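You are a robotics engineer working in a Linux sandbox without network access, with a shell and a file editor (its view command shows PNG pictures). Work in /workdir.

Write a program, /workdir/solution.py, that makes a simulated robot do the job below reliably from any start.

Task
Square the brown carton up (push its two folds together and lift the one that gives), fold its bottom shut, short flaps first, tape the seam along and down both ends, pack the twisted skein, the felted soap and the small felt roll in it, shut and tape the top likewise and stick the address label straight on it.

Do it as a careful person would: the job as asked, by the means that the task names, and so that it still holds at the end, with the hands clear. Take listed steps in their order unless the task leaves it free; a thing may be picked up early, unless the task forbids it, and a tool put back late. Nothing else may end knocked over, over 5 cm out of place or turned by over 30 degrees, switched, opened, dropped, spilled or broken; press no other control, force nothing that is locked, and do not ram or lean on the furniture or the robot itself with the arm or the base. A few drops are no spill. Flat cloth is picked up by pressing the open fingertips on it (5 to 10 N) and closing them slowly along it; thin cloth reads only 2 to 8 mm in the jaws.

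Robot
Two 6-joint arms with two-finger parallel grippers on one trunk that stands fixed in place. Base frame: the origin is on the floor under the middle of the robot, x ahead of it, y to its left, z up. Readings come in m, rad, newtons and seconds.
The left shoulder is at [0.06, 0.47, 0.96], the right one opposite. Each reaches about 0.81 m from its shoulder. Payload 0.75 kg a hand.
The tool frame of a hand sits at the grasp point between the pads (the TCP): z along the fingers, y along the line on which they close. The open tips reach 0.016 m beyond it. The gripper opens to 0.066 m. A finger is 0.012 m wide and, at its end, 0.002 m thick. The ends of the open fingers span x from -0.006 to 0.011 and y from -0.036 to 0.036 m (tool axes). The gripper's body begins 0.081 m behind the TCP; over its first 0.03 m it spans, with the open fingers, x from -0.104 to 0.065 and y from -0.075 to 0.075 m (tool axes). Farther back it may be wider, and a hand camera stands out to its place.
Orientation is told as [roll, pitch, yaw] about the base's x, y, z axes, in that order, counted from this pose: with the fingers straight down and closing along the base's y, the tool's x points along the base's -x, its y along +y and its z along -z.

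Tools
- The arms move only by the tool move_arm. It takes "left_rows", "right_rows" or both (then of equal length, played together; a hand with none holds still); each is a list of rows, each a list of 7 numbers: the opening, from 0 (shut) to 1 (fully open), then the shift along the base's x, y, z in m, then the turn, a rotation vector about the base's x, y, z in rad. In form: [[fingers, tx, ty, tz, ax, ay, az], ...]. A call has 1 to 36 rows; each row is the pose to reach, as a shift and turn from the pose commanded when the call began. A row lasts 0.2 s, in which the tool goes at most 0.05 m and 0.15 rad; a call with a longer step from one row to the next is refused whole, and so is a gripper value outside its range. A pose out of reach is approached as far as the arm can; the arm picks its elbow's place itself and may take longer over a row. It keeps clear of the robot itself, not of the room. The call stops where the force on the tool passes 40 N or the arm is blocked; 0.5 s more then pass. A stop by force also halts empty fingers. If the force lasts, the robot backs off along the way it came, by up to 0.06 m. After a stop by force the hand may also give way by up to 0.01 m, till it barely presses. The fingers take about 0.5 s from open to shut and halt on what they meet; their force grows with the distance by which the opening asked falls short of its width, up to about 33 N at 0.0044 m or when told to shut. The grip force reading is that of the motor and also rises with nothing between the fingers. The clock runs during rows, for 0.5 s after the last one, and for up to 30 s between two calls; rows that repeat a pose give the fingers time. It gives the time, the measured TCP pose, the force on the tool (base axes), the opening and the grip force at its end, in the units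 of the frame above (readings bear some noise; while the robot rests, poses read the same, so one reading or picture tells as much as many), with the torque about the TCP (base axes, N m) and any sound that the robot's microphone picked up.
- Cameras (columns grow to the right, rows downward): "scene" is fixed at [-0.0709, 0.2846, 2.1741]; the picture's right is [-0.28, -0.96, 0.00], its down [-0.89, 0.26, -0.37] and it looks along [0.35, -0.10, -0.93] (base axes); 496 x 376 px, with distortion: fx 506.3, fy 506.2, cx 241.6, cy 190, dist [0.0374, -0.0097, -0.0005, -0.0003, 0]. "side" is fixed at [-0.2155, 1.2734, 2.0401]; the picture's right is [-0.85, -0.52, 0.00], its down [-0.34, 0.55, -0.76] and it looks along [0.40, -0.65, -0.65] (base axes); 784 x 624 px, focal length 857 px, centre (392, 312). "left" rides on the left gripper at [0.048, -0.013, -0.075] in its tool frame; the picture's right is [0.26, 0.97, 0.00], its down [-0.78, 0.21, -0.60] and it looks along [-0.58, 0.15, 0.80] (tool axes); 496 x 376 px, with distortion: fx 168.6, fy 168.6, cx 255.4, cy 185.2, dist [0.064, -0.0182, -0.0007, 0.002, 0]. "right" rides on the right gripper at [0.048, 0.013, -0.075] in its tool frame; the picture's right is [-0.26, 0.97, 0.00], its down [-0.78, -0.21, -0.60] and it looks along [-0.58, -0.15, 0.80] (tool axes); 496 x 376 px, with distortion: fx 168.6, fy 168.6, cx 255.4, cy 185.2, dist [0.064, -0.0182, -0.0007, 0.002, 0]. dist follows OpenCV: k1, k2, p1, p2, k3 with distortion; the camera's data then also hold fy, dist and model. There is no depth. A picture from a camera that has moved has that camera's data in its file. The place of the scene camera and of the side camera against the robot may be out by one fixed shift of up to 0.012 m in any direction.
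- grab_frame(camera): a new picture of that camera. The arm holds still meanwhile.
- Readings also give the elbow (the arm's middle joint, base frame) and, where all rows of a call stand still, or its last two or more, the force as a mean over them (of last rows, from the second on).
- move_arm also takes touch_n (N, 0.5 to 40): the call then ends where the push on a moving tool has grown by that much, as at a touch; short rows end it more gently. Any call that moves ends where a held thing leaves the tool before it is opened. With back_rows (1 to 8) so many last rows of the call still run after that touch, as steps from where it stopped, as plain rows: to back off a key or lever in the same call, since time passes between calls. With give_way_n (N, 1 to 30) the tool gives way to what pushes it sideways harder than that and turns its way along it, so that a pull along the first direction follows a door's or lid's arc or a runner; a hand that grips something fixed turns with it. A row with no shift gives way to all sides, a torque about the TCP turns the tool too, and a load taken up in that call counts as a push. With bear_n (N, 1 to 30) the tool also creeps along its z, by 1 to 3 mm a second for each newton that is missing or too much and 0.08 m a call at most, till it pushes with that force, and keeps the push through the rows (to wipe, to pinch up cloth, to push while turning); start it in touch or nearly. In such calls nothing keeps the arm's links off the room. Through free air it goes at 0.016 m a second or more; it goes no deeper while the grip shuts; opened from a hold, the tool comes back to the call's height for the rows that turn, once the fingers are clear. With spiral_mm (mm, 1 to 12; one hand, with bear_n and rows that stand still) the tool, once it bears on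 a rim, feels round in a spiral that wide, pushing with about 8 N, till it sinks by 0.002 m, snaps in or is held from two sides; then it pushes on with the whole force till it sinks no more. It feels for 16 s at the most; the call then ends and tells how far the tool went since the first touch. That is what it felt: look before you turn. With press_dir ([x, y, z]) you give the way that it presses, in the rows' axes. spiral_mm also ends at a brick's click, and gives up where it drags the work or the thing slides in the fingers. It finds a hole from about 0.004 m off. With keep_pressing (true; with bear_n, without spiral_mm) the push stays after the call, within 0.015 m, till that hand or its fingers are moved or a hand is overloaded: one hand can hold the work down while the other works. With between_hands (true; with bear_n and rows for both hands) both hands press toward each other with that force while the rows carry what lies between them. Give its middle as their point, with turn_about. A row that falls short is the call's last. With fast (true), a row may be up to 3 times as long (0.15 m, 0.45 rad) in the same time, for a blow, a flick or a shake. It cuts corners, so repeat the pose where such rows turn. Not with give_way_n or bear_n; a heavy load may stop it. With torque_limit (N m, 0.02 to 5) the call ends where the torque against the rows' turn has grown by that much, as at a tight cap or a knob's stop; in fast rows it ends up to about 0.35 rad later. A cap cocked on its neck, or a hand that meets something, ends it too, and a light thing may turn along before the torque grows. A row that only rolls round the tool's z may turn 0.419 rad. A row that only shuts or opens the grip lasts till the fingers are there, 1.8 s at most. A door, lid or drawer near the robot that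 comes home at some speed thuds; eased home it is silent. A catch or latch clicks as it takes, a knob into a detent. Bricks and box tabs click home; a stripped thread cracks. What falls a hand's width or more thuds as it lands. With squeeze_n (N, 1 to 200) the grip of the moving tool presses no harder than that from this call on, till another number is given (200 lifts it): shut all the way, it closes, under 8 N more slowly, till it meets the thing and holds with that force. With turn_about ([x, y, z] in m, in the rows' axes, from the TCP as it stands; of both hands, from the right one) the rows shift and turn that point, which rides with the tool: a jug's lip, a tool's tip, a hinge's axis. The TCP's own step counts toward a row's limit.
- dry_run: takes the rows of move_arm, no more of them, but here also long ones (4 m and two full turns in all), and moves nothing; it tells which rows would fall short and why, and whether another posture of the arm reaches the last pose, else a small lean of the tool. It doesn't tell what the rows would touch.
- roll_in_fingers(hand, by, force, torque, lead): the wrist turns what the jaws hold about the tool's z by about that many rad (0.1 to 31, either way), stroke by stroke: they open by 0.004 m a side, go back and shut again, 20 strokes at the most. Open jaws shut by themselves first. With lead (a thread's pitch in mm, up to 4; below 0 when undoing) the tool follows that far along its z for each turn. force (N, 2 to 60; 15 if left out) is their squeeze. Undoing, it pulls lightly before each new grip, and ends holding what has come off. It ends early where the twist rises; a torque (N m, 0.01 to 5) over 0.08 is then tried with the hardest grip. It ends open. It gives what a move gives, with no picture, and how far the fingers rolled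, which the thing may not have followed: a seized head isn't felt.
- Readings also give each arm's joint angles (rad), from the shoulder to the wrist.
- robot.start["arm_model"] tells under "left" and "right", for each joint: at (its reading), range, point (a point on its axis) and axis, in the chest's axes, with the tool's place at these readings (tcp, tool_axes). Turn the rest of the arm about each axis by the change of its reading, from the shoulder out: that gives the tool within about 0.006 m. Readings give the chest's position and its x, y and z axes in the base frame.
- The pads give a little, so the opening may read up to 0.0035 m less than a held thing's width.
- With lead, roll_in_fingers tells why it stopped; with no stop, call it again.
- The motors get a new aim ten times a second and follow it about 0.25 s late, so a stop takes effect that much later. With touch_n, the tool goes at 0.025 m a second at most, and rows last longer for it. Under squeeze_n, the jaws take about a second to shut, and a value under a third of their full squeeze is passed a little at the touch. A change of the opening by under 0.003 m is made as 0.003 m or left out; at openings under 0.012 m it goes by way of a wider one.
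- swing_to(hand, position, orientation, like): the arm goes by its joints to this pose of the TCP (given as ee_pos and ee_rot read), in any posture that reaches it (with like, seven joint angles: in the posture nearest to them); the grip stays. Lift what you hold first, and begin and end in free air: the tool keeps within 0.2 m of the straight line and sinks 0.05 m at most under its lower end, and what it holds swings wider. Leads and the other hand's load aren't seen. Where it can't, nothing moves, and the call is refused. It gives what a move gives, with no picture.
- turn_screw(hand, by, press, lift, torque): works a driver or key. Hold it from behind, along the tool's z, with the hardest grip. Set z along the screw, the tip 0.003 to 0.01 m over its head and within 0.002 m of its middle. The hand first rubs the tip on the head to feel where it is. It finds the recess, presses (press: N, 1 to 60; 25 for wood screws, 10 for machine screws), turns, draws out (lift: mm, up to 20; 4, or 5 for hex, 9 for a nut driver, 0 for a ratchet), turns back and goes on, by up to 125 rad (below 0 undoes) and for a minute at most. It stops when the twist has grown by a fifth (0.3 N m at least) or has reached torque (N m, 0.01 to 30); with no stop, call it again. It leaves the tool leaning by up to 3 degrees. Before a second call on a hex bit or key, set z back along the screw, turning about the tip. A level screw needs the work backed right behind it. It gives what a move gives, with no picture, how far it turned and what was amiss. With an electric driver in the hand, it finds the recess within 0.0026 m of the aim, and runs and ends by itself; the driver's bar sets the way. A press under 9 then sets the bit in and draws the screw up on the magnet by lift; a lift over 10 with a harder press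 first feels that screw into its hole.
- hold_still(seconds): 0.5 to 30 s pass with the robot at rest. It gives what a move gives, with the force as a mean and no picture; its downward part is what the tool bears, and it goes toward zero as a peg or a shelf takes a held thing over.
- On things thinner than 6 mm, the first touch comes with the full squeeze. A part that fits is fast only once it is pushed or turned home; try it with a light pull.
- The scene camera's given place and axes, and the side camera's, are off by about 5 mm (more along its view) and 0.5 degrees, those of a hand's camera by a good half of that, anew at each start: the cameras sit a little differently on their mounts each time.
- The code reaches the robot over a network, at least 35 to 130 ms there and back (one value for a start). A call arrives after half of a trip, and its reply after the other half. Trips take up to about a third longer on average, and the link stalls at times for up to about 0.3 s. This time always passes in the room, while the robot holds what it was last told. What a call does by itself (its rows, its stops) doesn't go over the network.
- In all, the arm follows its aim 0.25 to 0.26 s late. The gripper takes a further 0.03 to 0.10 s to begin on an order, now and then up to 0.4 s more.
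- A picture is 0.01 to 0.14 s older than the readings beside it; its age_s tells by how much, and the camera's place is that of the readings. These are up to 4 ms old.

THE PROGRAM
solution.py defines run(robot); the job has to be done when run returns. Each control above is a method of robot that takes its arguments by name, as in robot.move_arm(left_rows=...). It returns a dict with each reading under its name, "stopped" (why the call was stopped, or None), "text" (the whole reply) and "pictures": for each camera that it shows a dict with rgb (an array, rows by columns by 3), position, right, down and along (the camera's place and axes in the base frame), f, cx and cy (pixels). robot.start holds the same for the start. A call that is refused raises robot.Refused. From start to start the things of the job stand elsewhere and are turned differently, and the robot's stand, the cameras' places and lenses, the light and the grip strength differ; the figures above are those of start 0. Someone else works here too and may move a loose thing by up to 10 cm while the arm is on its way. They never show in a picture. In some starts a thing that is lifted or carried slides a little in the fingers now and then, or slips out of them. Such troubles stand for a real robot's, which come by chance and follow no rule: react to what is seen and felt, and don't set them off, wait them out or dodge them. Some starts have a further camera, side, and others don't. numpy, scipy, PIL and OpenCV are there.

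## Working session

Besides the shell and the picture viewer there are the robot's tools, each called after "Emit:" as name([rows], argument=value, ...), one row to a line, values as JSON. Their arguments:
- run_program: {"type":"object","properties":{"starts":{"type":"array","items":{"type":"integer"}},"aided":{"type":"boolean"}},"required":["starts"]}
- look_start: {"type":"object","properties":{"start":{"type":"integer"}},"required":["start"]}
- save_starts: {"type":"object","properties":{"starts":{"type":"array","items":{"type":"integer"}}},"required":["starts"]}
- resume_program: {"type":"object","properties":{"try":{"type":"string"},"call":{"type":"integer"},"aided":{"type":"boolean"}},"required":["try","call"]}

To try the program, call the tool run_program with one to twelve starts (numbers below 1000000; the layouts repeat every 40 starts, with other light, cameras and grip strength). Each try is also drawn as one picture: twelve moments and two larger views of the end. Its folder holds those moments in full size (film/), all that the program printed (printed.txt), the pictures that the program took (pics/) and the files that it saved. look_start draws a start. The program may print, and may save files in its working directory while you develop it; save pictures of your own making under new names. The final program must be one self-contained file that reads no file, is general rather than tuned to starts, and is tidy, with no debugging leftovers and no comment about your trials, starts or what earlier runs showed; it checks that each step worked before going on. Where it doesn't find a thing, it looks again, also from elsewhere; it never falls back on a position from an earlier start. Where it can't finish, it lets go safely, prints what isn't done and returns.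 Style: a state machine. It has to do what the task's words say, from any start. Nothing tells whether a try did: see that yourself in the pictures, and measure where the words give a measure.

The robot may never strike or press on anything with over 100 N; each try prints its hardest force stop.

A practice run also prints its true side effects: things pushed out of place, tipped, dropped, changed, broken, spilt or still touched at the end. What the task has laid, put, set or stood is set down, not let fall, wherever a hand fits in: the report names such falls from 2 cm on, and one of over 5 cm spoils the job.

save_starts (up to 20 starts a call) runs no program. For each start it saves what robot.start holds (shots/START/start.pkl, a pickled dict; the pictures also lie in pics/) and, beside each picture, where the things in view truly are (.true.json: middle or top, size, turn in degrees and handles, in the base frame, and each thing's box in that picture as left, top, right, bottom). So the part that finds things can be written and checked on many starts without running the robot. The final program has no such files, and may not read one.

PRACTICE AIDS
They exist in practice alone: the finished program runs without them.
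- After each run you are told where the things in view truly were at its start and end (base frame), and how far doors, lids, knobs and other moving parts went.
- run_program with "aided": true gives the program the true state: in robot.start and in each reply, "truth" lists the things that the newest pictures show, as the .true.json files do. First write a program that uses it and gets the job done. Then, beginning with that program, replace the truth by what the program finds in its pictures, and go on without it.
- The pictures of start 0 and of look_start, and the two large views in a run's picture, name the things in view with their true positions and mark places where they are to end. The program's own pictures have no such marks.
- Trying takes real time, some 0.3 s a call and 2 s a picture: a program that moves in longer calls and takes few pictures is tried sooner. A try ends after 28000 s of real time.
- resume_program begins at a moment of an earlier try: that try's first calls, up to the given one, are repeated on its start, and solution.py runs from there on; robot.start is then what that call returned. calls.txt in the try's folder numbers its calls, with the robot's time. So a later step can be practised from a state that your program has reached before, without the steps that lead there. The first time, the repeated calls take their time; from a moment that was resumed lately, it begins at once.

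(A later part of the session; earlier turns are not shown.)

```bash
cd /workdir && head -c 29000 dev/src/c_job.py
```

```text
# ---------------------------------------------------------------- the job

TRIES = 12
# Angles of flaps from upright, inward. A short flap only passes between long flaps that are ajar.
AJAR, HALF_SHUT, SHUT = -6.0, 25.0, 80.0
GUN_WEIGHT = 3.5 * Z
# The way of the gun's roller, in stretches of points: toward the far end, up from the top, pitch of the gun, push
# toward the far end and push down.
TO_THE_WALL = [[(0.145, 0.04, -98), (0.14, -0.036, -82)]]
UP_THE_WALL = [[(0.119, -0.036, -79, -8)],
               [(0.119, -0.018, -82, -8), (0.119, 0.002, -90, -7.5)]]
ONTO_THE_TOP = [[(0.119, 0.009, -102, -6.5), (0.115, 0.017, -112, -3), (0.095, 0.014, -116, 0, 2.5)],
                [(0.067, 0.012, -116, 0, 7.5)],
                [(0.03, 0.012, -110, 0, 7.5)]]
ALONG_THE_TOP = [[(0.0, 0.012, -110, 0, 7.5), (-0.03, 0.012, -115, 0, 7.5)],
                 [(-0.06, 0.012, -125, 0, 7.5), (-0.08, 0.012, -135, 0, 7.5)],
                 [(-0.105, 0.012, -146, 0, 7.5), (-0.134, 0.006, -155, 0, 2.5), (-0.132, 0.0, -162)]]
DOWN_THE_WALL = [[(-0.126, -0.005, -162)], [(-0.119, -0.005, -162, 2)], [(-0.119, -0.005, -162, 4)], [(-0.119, -0.007, -162, 6)],
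                 [(-0.119, -0.028, -158, 6)], [(-0.119, -0.052, -152, 6)]]
EFFORTS = 1.0, 1.12, 1.25, 1.4
# The things to pack and where each is laid: from the carton's middle toward its far end and to the left, and the height
# from which it is lowered by feel. They keep to the near end, so that the far flap has room to be creased.
ITEMS = {"skein": (-0.025, -0.034, 0.043), "soap": (-0.025, 0.029, 0.05), "roll": (-0.033, -0.007, 0.057)}
SIZES = {"skein": (0.15, 0.038, 0.037), "roll": (0.13, 0.037, 0.038), "soap": (0.082, 0.054, 0.032)}
# Where the left hand looks from at first (x, y, z, heading, tilt, roll); the right hand mirrors it.
SURVEY = [(0.30, 0.42, 1.02, 0, 15, 0), (0.33, 0.45, 0.98, -50, 30, 0), (0.34, 0.33, 1.0, -60, 45, 50),
          (0.33, 0.22, 0.98, -30, 20, 90), (0.28, 0.18, 1.0, -20, 35, 0), (0.32, 0.17, 0.96, -50, 40, -60),
          (0.30, 0.20, 1.0, 20, 35, -40), (0.33, 0.30, 0.97, 40, 25, 0), (0.27, 0.33, 1.03, -15, 45, 0),
          (0.2, 0.27, 1.04, -10, 20, 0)]


def apart(a, b):
    """How far two places (x, y, yaw) differ, with a turn counted 0.1 m from its middle."""
    return norm(np.subtract(a[:2], b[:2])) + 0.1 * abs(math.radians(wrap(a[2] - b[2], 180)))


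def harder(stretches, effort):
    return [[(*point[:3], *(effort * push for push in point[3:])) for point in stretch] for stretch in stretches]


def footprint(name, place):
    """The blocks that a thing fills."""
    parts = {"gun": [((0.04, 0.0085), (0.104, 0.104, 0.058)), ((-0.09, -0.018), (0.13, 0.024, 0.046)), ((0.12, -0.035), (0.07, 0.06, 0.054))],
             "label": [((0.026, 0), (0.13, 0.12, 0.075))]}.get(name) or [((0, 0), SIZES[name])]
    return [block(level(place) + rot(Z, place[2]) @ vec(*middle, size[2] / 2), place[2], size) for middle, size in parts]


def sprawl(place, fingers=True):
    """Balls that fill the room which the flat carton, and the hands at its folds, take on the table."""
    spots = [(x, y, 0.012) for x in (-0.097, -0.04, 0.18, 0.237) for y in np.linspace(-0.113, 0.113, 7)]
    spots += [(-0.128, -0.02, 0.026), (-0.128, 0.02, 0.026), (ramp(place[1], 0.1, 0.15, -0.175, -0.128), 0, 0.022),
              (0.272, -0.01, 0.024), (0.272, 0.01, 0.024)] * fingers
    return np.array([(*(level(place, TABLE + 0.019) + rot(Z, place[2]) @ vec(x, y, 0)), radius) for x, y, radius in spots])


def lying(place, opening):
    """The carton that lies on a long wall at a place, with the short walls raised by an angle."""
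    return Carton("lying", *(place + 0.072 * cos(opening) * heading(place[2])), opening - 90)


class Job:
    """A state machine: each state does one step, checks it and names the next state."""

    def __init__(self, robot):
        self.hands = Hands(robot)
        self.L, self.R, self.eyes = self.hands.L, self.hands.R, Eyes(self.hands)
        self.go, self.solid = self.hands.go, self.hands.solid
        self.places, self.homes, self.flat, self.opening, self.carton, self.front = {}, {}, None, 0, None, 0.2
        self.visits, self.packed, self.taped, self.labelled = collections.Counter(), set(), set(), False
        self.maybe, self.goal, self.seat, self.label_grip = [], None, None, None

    def step(self, state):
        """Run one state and name the next."""
        self.visits[state] += 1
        if self.visits[state] > TRIES:
            return "give_up"
        try:
            return getattr(self, state)()
        except (Trouble, self.hands.robot.Refused) as trouble:
            print(f"{state}: {trouble}")
            return "done" if state == "give_up" else "recover"

    def next_step(self):
        """The step that the squared carton, as it was last seen, is ready for."""
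        pose, (far, left, near, right) = self.carton.pose, self.carton.flaps
        if pose in ("lying", "on end"):
            return "stand_up" if pose == "lying" else "set_upright"
        if pose in self.taped:
            return "tip_over" if pose == "bottom up" else "press_label" if self.label_on_top() is not None else "take_label"
        if self.to_pack:
            return "pick" if max(left, right) < -25 else "spread"
        if min(left, right) > HALF_SHUT:
            return "check_tape" if min(left, right) > 72 else "fold_left"
        if not -14 < left < (3 if pose == "upright" else 14):
            return "spread" if left > 0 else "gather"
        return "fold_near" if far > SHUT - 4 * min(self.visits["crease_far"], 4) and near > 30 or right > HALF_SHUT else "fold_short"

    @property
    def to_pack(self):
        return [name for name in ITEMS if name not in self.packed and self.carton.pose == "upright"]

    # ------------------------------------------------------------ mishaps

    def put_back(self, arm):
        """Set the thing in this hand down at its home."""
        name = arm.holds
        place, way = self.homes[name]
        if name == "gun":
            way = [(p - axes @ (self.seat[0] + self.seat[1] @ HANDLE), axes) for p, axes in way]
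        self.hands.enter(arm, [(0.0,)], lambda: way)
        self.go({arm: [way[1], (way[2][0] + 0.002 * Z, None, None, 0.3 * GUN_WEIGHT * (name == "gun"))]}, step=0.009)
        self.hands.jaws([arm], 1, NONE)
        del self.homes[name]
        self.note(name, place)
        self.go({arm: way[0]})

    def free_hands(self):
        """Set down what the hands hold, but for the label, and back them off. What has slipped out is sought below."""
        for arm in (self.R, self.L):
            if arm.holds in self.homes and arm.width < 0.012:
                self.places[arm.holds], arm.holds = level(arm.p, self.places[arm.holds][2]), None
            if arm.holds == "carton":
                self.hands.lower(arm, 0.06 * (arm.width > 0.001))
            if arm.holds == "carton" or not arm.holds and arm.width > 0.001:
                self.let_go(arm)
            if arm.holds == "gun":
                self.go({arm: (arm.aim[0] + 0.03 * unit(level(arm.p + arm.R @ self.roller - self.carton.top, 0)), None, None, GUN_WEIGHT)}, step=0.008)
            back = 0.08 * level(arm.shoulder - arm.p, 0) + np.clip(1.1 - arm.p[2], 0.0, 0.12) * Z
            self.go({arm: (arm.aim[0] + back, None, None, NONE)}, step=0.015)
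            self.hands.settle(arm, within=0.006)
            if arm.holds in self.homes:
                self.put_back(arm)

    def recover(self):
        self.free_hands()
        return "survey" if not self.carton else "inspect_lying" if self.carton.pose == "lying" and not self.maybe else "inspect"

    def give_up(self):
        steps = {"square the carton up": self.opening > 72, "shut and tape its bottom": "bottom up" in self.taped,
                 **{f"pack the {name}": name in self.packed for name in ITEMS},
                 "shut and tape its top": "upright" in self.taped, "stick the label on straight": self.labelled}
        print("Not done:", ", ".join(step for step, done in steps.items() if not done))
        self.free_hands()
        return "done"

    # ------------------------------------------------------------ looking

    def lookout(self, arm, target, bearing=105, rise=42, away=0.27):
        """A pose from which the hand's camera has a target clear of the fingers."""
        toward = bearing * arm.side
        return target + away * (cos(rise) * heading(toward) + sin(rise) * Z), lean(toward + 180, 78 - rise), 1, NONE

    def note(self, name, place):
        self.places[name], self.solid[name] = place, footprint(name, place)

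    def locate(self, name, arm):
        """Find a thing anew: from where the hand is, else from other sides. Tells whether it lay as it was thought to."""
        old, views = self.places[name], [self.eyes.look(arm), self.eyes.look()]
        for bearing in (None, 130, 175, 90):
            if bearing:
                self.hands.travel({arm: self.lookout(arm, level(old), -bearing, 55, 0.3)})
                views = views[-2:] + [self.eyes.look(arm), self.eyes.look()]
            place, score = spot(name, views, old, 0.25 if bearing else 0.13)
            if score > 0.45:
                self.note(name, place)
                return not bearing and apart(old, place) < 0.015
        raise Trouble(f"the {name} is not to be seen")

    def reach_for(self, arm, name, options, way_for):
        """Travel to the start of the best way to a thing and make sure that it still lies there; gives that way."""
        for _ in range(4):
            chosen = self.hands.enter(arm, options, way_for, [name])
            if self.locate(name, arm):
                break
        return way_for(*chosen)

    def taken(self, arm, name, way):
        """Note that a hand has taken a thing by this way; a tape gun that had slipped out keeps its first home."""
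        arm.holds, self.solid[name] = name, []
        if name in ITEMS or name not in self.homes:
            self.homes[name] = self.places[name], [pose[:2] for pose in way]

    def watch(self, *arms, flaps=()):
        """Find the carton anew, and the angles of these flaps; these arms are free to go and look."""
        for bearing, span, least in ((105, 0.13, 0.72), (135, 0.13, 0.68), (80, 0.24, 0.64)):
            if arms:
                self.hands.travel({arm: self.lookout(arm, self.carton.middle + 0.03 * Z, bearing, 51, 0.29) for arm in arms})
            numbers, share, carton = find_carton([self.carton] + self.maybe, self.eyes.look_all(), flaps, span)
            if share > least:
                carton.numbers = numbers
                self.carton, self.solid["carton"], self.maybe = carton, carton.blocks(), []
                return
        raise Trouble("the carton does not show as it should")

    def confirm(self):
        """Make sure that nobody has moved the carton while a hand was on its way."""
        numbers, share, carton = find_carton([self.carton], self.eyes.look_all(), (), 0.13)
        if share > 0.68 and apart(numbers, carton.numbers) > 0.015:
            carton.numbers = numbers
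            raise Trouble("the carton has been moved")

    def inspect(self):
        """Look at the squared carton with the free hands, and name the step that it is ready for."""
        loose = self.carton.pose in {"bottom up", "upright"} - self.taped
        self.watch(*(arm for arm in (self.L, self.R) if not arm.holds), flaps=FLAPS * loose)
        return self.next_step()

    def watch_lying(self, wide=0.132):
        """Find the lying carton anew, flat or opened by some angle; tells whether it shows."""
        views = self.eyes.look_all()

        def find(place, angle, span):
            if angle < 5:
                return *find_flat(views, place, span, min(40, 8 + 230 * span)), 0
            numbers, share = lying(place, angle).fit(views, span)
            return numbers[:3] + 0.072 * sin(numbers[3]) * heading(numbers[2]), share, 90 + numbers[3]

        others = sorted((a for a in (0, 12, 26, 42, 58, 74, 88) if abs(a - self.opening) > 5), key=lambda a: abs(a - self.opening))
        for angle, span in [(self.opening, 0.024), (self.opening, wide)] + [(a, wide) for a in others]:
            place, share, angle = find(self.flat, angle, span)
            if share > 0.6:
                place, share, angle = find(place, angle, 0.006)
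            if share > 0.72:
                self.flat, self.opening, self.carton = place, angle, lying(place, angle)
                self.solid["carton"] = self.carton.blocks() if angle else []
                return True
        return False

    def lies_still(self):
        place, opening = self.flat, self.opening
        return self.watch_lying() and apart(place, self.flat) < 0.008 and abs(opening - self.opening) < 6

    def inspect_lying(self):
        """Look at the lying carton with both hands, and name the step that it is ready for."""
        middle = level(self.flat, TABLE + 0.07 * sin(self.opening)) + 0.07 * cos(self.opening) * heading(self.flat[2])
        for bearing, away, wide in ((125, 0.27, 0.132), (100, 0.33, 0.25)):
            self.hands.travel({arm: self.lookout(arm, middle, bearing, away=away) for arm in (self.L, self.R)})
            if self.watch_lying(wide):
                return "make_room" if self.opening < 14 else "flatten" if self.opening < 72 else "stand_up"
        raise Trouble("the lying carton is not to be seen")

    def survey(self):
        """Look round with both hands, calibrate on what is seen and find the things."""
        self.solid["back"], views = [between((0.5, -1, 0), (1, 1, 1.04))], []
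        for x, y, z, toward, tilt, roll in SURVEY:
            self.hands.travel({arm: (vec(x, y * arm.side, z), lean(toward * arm.side, tilt, roll * arm.side), 1)
                               for arm in (self.L, self.R)})
            views += [self.eyes.look(self.L), self.eyes.look(self.R)]
        views.append(self.eyes.look())
        self.flat, share = self.eyes.calibrate(views)
        if share < 0.55:
            return "survey"
        self.front = table_front(views)
        self.solid["back"] = [between((self.front + 0.35, -0.02, 0), (1, 0.7, 1.04)), between((self.front + 0.49, -1, 0), (1, 1, 1.1))]
        for name in PARTS:
            side = 1 if name in ITEMS else -1
            place, score = spot(name, [v for v in views if not v.arm or v.arm.side == side], (self.front + 0.2, 0.36 * side), 0.3)
            if score < 0.4:
                return "survey"
            self.note(name, place)
        self.carton = lying(self.flat, 0)
        return "make_room"

    # ------------------------------------------------------------ squaring the carton

    def berth(self, yaw, wish, nearest=0.36, high=0.18):
        """A place for the standing carton at the table's front, as near to the y wished for as other things allow."""
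        x = max(nearest, self.front + 0.03 + 0.05 * abs(cos(yaw)) + 0.025 * abs(sin(yaw)))
        rim = np.array([rot(Z, yaw) @ vec(a, b, 0.03) for a in np.linspace(-0.105, 0.105, 5) for b in (-0.07, 0, 0.07)])
        things = [b for name in ITEMS for b in self.solid.get(name, [])]
        hand = self.R.balls(*self.to_handle(25, 0)[-1], 1)

        def cost(y):
            balls = np.column_stack([rim + vec(x, y, TABLE), np.full(len(rim), 0.045)])
            walls = block((x, y, TABLE), yaw, (LONG + 0.03, SHORT + 0.03, 2 * high))
            return abs(y - wish) + 8 * overlap(balls, self.solid["gun"]) + 5 * overlap(balls, things) + 8 * overlap(hand, [walls])

        return vec(x, min(np.arange(-0.08, 0.12, 0.005), key=cost), yaw)

    def taping_berth(self):
        """With the seam across the right arm, the gun reaches both of its ends."""
        yaw, wish = ramp(self.front, 0.29, 0.37, -24, -31), ramp(self.front, 0.29, 0.37, 0.015, -0.01)
        x, y, _ = self.berth(yaw, wish, 0.385 if self.carton.pose == "upright" else 0.36)
        return vec(x, y, yaw + 35 * (y - wish))

    @property
    def packing_y(self):
        """The farther off the table is, the nearer to the left arm the carton is packed."""
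        return ramp(self.front, 0.28, 0.38, 0.04, 0.09)

    def crowding(self, place, fingers=True):
        """How much the flat carton would run into other things at this place."""
        balls = sprawl(place, fingers)
        return overlap(balls, self.solid["gun"]) + 0.5 * overlap(balls, [b for name in ITEMS for b in self.solid[name]])

    def hindrance(self, name, place):
        """How much a thing to pack would be in the way at this place: of squaring, or of the hand beside the open carton."""
        return overlap(sprawl(self.goal), footprint(name, place)) + max(0.0, self.packing_y + 0.21 - place[1])

    def make_room(self):
        """Choose where both hands get at the flat carton's folds, and name what has to be done first."""
        def cost(place):
            fold = level(place) + 0.26 * heading(place[2])
            return (10 * self.crowding(place) + 3 * max(0.0, abs(place[0] - x - 0.01) - 0.02) + max(0.0, abs(place[1] - 0.12) - 0.04)
                    + 4 * max(0.0, norm(fold - level(self.R.shoulder)) - 0.58) + 0.004 * max(0.0, abs(place[2] + 86) - 8)
                    + 0.3 * apart(place, self.flat) + 5 * self.crowding((place + self.flat) / 2, False))

        x = max(0.37, self.front + 0.07)
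        best = min((vec(x + dx, self.flat[1] + dy, yaw) for dx in (-0.015, 0, 0.02, 0.04)
                    for dy in np.arange(-0.1, 0.061, 0.01) for yaw in range(-102, -69, 6)), key=cost)
        stays = cost(self.flat) < cost(best) + 0.07 * (1 + self.visits["slide"])
        self.goal = self.flat if stays else best
        if self.visits["clear"] < 5 and any(self.hindrance(name, self.places[name]) > 0.004 for name in ITEMS):
            return "clear"
        return "square" if stays else "slide"

    def clear(self):
        """Lay the thing that is most in the way aside."""
        L, name = self.L, max(ITEMS, key=lambda name: self.hindrance(name, self.places[name]))
        others = [b for other in ITEMS if other != name for b in self.solid[other]]

        def dislike(place):
            spots = [(k * SIZES[name][0], 0) for k in (-0.4, 0.4)] + [(0, -0.022), (0, 0.022)]
            room = np.array([(*(level(place, TABLE + 0.019) + rot(Z, place[2]) @ vec(x, y, 0)), 0.04) for x, y in spots])
            return 60 * (overlap(room, others) + self.hindrance(name, place - 0.025 * Y)) + apart(place, self.places[name])

        def down(*place):
            return [(level(place, L.aim[0][2] + z), rot(Z, place[2] - azimuth(-L.aim[1][:, 0])) @ L.aim[1]) for z in (0.06, 0.025, 0)]

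        if self.grasp(name):
            leftmost = max(0.39, *(self.places[other][1] for other in ITEMS))
            places = [vec(x, y, yaw) for x in np.arange(max(0.31, self.front + 0.08), self.front + 0.26, 0.02)
                      for y in np.arange(leftmost, 0.25, -0.015) for yaw in (-25, 0, 25)]
            place = self.hands.choose(L, [(dislike(place), *place) for place in places], down)[0]
            self.homes[name] = vec(*place), down(*place)
            self.go({L: (L.aim[0] + 0.06 * Z,)}, step=0.015)
            self.put_back(L)
        return "make_room"

    def slide(self):
        """Drag the flat carton to its goal under two fingertips."""
        start, goal = self.flat, self.goal

        def drag(along, toward, tilt):
            R, places = lean(toward, tilt), [start + (goal - start) * k for k in (0, 0.5, 1)]
            way = [tip_at(level(p, TABLE + 0.007) + along * heading(p[2]), rot(Z, p[2] - start[2]) @ R, 1,
                          4 * units(level(p - start, 0)) - 6 * Z) for p in places]
            return [(way[0][0] + 0.06 * Z, R, 1, NONE)] + way + [(way[-1][0] + 0.1 * Z, way[-1][1], 1, NONE)]

        options = {arm: [(5 * abs(along - 0.07) + 0.02 * tilt, along, azimuth(level(start) + along * heading(start[2]) - arm.shoulder), tilt)
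                         for along in (-0.03, 0.02, 0.07, 0.12, 0.17) for tilt in (0, 6, 12)] for arm in (self.L, self.R)}
        arm = min(options, key=lambda arm: self.hands.choose(arm, options[arm], drag)[2])
        way = drag(*self.hands.enter(arm, options[arm], drag))
        if self.lies_still():
            self.go({arm: way[1:-1]}, step=0.01)
            self.go({arm: (arm.p + 0.08 * Z, None, None, NONE)})
            self.flat = goal
        return "inspect_lying"

    def square(self):
        """Push the two folds together, lift the right one, and bend the walls well over so that they spring back square."""
        L, R, yaw = self.L, self.R, self.flat[2]
        e, shift = heading(yaw), np.clip(self.flat[1] - 0.05, 0.05, 0.12)
        left, right = level(self.flat) - 0.128 * e, level(self.flat) + 0.268 * e

        def both(up, inward=0.0, force=0.0):
            return {L: tip_at(left + inward * e + up * Z, lean(yaw, 4), 0.6, force * e),
                    R: tip_at(right - inward * e + up * Z, lean(yaw + 180, 14), 0, -force * e)}

        def lifted(angles, effort=1.0):
            ways = {L: [], R: []}
            for angle in angles:
                slide, force = ramp(angle, 30, 90, 0, 1), effort * np.interp(angle, [0, 10, 30, 60, 90], [17, 15, 10, 7, 6])
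                arc = SHORT * ((cos(angle) - 1) * e + sin(angle) * Z)
                ways[L].append(tip_at(left + slide * (shift * e + 0.008 * Z), lean(yaw, ramp(angle, 14, 85, 4, 52)), None, force * e))
                ways[R].append(tip_at(right + slide * (shift * e - 0.025 * Z) + arc, lean(yaw + 180, ramp(angle, 40, 90, 14, 0)), None, -force * e))
            return ways

        def over(angle, force):
            return tip_at(top + 0.125 * (cos(angle) * e + (sin(angle) - 1) * Z),
                          lean(yaw + 160, ramp(angle, 100, 140, 0, 25), -20), None, force * (-4 * e - 10 * Z))

        self.hands.travel({arm: (p, axes, 1) for arm, (p, axes, *_) in both(0.09).items()})
        if not self.lies_still():
            return "inspect_lying"
        self.go(both(0.015), step=0.02, free=True)
        self.hands.settle(L, R, within=0.003)
        self.go(both(-0.006), step=0.005)
        left[2], right[2] = L.tip[2] + 0.0028, R.tip[2] + 0.003
        self.go(both(0.0), step=0.005)
        self.hands.creep(both(0.0, 0.018), 4)
        self.go(both(0.0, 0.02, 2), step=0.005)
        left, right = L.tip, R.tip
        self.go(lifted([0]), step=0.005)
        span = norm(L.tip - R.tip)
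        self.go(lifted([2, 4, 6, 8, 10, 14, 18, 22, 26, 30]), step=0.006)
        if not 0.004 < span - norm(L.tip - R.tip) < 0.03:
            self.go(lifted([20, 10, 4], 0.4), step=0.01)
            self.go({arm: [(arm.p + k * 0.02 * e + 0.005 * Z, None, None, NONE), (arm.p + k * 0.04 * e + 0.09 * Z,)]
                     for arm, k in ((L, -1), (R, 1))})
            return "inspect_lying"
        self.go(lifted(range(40, 91, 10)), step=0.01)
        self.flat, self.opening, top = self.flat + shift * e, 84, R.tip - 0.004 * Z
        self.go({R: tip_at(top, R.aim[1], None, -5 * e - 10 * Z)}, step=0.005)
        self.go({L: [tip_at(L.tip + 0.05 * Z - 0.03 * e, L.aim[1], None, NONE), tip_at(left + 0.19 * Z - 0.1 * e, lean(yaw, 13))]})
        self.go({R: [over(angle, ramp(angle, 90, 120, 1, 0.3)) for angle in range(95, 151, 5)]}, step=0.01)
        self.go({R: [over(angle, 0) for angle in range(150, 99, -10)] + [(top + 0.06 * Z,), (top + 0.1 * Z + 0.02 * e,)]}, step=0.02)
        self.solid["carton"] = lying(self.flat, self.opening).blocks()
        return "inspect_lying"

    def flatten(self):
        """Press a carton that is only ajar flat again, to begin anew."""
        e, axes = heading(self.flat[2]), lean(self.flat[2] + 180, 10)
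        way = [tip_at(level(self.flat, TABLE + 0.004) + (0.05 + SHORT * cos(angle)) * e + SHORT * sin(angle) * Z, axes, 1, -5 * Z)
               for angle in np.linspace(self.opening, 0, 8)]
        self.hands.travel({self.R: (way[0][0] + 0.04 * Z, axes, 1)})
        self.go({self.R: way + [(way[-1][0] + 0.1 * Z, axes, 1, NONE)]}, step=0.015)
        self.opening = 8
        return "inspect_lying"

    # ------------------------------------------------------------ holding the carton by a flap

    def pinch(self, arm, flap, options, onward=lambda p, R, *more: []):
        """Take hold of a flap. Options: dislike, along, tilt, roll and what more the way onward needs. Gives that way."""
        def way(along, tilt, roll, *more):
            p, R = self.carton.pinched(flap, self.carton.flaps[flap], along, tilt, roll)
            off = self.carton.pinched(flap, self.carton.flaps[flap], along, tilt, roll, 0.11)[0]
            poses = [(off - 0.02 * R[:, 2], R, 1, NONE), (p, R)] + onward(p, R, *more)
            return poses + [self.withdrawn(*poses[-1])]

        chosen = self.hands.enter(arm, options, way)
        poses = way(*chosen)
        self.confirm()
        self.go({arm: poses[1]}, step=0.015)
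        self.hands.jaws([arm], 0)
        if not 0.001 < arm.width < 0.009:
            raise Trouble("no flap is between the fingers")
        arm.holds = "carton"
        return poses[2:-1], *chosen[3:]

    @staticmethod
    def withdrawn(p, R):
        return p - 0.035 * R[:, 2] + 0.025 * Z, R

    def let_go(self, *arms):
        self.hands.jaws(arms, 1, NONE)
        self.go({arm: self.withdrawn(*arm.aim) for arm in arms})

    def swing(self, p, R, after, heights, sense=1):
        """The way of a hand that holds the carton while this turns into another pose; heights are those of its middle."""
        start, axis = self.carton, sense * rotvec(after.attitude @ self.carton.attitude.T)
        way = []
        for k, height in zip(np.linspace(0, 1, len(heights)), heights):
            Q = rot(Z, start.yaw + k * (after.yaw - start.yaw)) @ turn(k * axis) @ rot(Z, -start.yaw)
            way.append((level(start.middle + k * (after.middle - start.middle), TABLE + height) + Q @ (p - start.middle), Q @ R))
        return way

    def expect(self, after):
        """The carton is about to be moved; till it is seen again, it may also be as it was."""
        self.carton, self.solid["carton"], self.maybe = after, after.blocks(), [self.carton]

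    def set_down(self, arm, way, after):
        self.expect(after)
        self.go({arm: way[:-1]}, step=0.025)
        self.go({arm: (*way[-1], None, -2 * Z)}, step=0.01)

    def carry(self, arm, place):
        """Slide the carton, which this hand holds, to a place."""
        after = Carton(self.carton.pose, *place)
        after.numbers[3:] = self.carton.numbers[3:]
        lift = self.carton.lift
        self.set_down(arm, self.swing(*arm.aim, after, (lift + 0.004, lift + 0.01, lift + 0.01, lift + 0.01, lift + 0.008, lift)), after)

    def stand_up(self):
        """Take a short bottom flap and stand the carton on its other end."""
        goals = {yaw: Carton("bottom up", *self.berth(yaw, 0.03), self.carton.numbers[3]) for yaw in (-85, -70, -55)}

        def onward(p, R, yaw):
            return self.swing(p, R, goals[yaw], (0.074, 0.13, 0.17, 0.18, 0.185, 0.175, 0.16, 0.1215))

        options = [(0.01 * abs(tilt - 45) + 0.01 * abs(yaw + 85) + 5 * abs(along + 0.015), along, tilt, roll, yaw)
                   for along in (-0.015, -0.04) for tilt in (30, 45, 55) for roll in (0, 180) for yaw in goals]
        way, yaw = self.pinch(self.L, NEAR, options, onward)
        self.set_down(self.L, way, goals[yaw])
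        self.let_go(self.L)
        return self.inspect()

    # ------------------------------------------------------------ shutting an end

    def hold(self, arm, along, place):
        """Take the right long flap toward one end, raise it upright, slide the carton to a place, and press it down."""
        carton, after = self.carton, Carton(self.carton.pose, *place)

        def onward(p, axes, *grasp):
            raised = [carton.pinched(RIGHT, angle, *grasp) for angle in np.linspace(carton.flaps[RIGHT], AJAR, 4)]
            return raised + self.swing(*raised[-1], after, [after.lift] * 3)

        grasps = [(along, -np.sign(along) * tilt, roll) for tilt in (0, 10, 20, 30, 42) for roll in (0, 180)]
        way, *_ = self.pinch(arm, RIGHT, [(0.02 * abs(abs(grasp[1]) - 20), *grasp, *grasp) for grasp in grasps], onward)
        self.go({arm: [(*pose, None, -2 * Z) for pose in way[:4]]}, step=0.012)
        carton.flaps[RIGHT] = AJAR
        if apart(after.numbers, carton.numbers) > 0.025:
            self.carry(arm, place)
        self.go({arm: (None, None, None, -4 * Z)})
        self.watch(self.hands.other(arm))

    def push_short(self, flap, angles, aside, tilt, grip, force):
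        """The way of two fingertips on a short flap, so far to the left of its middle."""
        inward, left = self.carton.crease(flap)[2], heading(self.carton.yaw + 90)
        axes = lean(azimuth(inward), tilt)
        arc = [tip_at(self.carton.on_flap(flap, angle, 0.05, 0.003) + aside * left, axes, grip, force * (cos(angle) * inward - sin(angle) * Z))
               for angle in angles]
      
```

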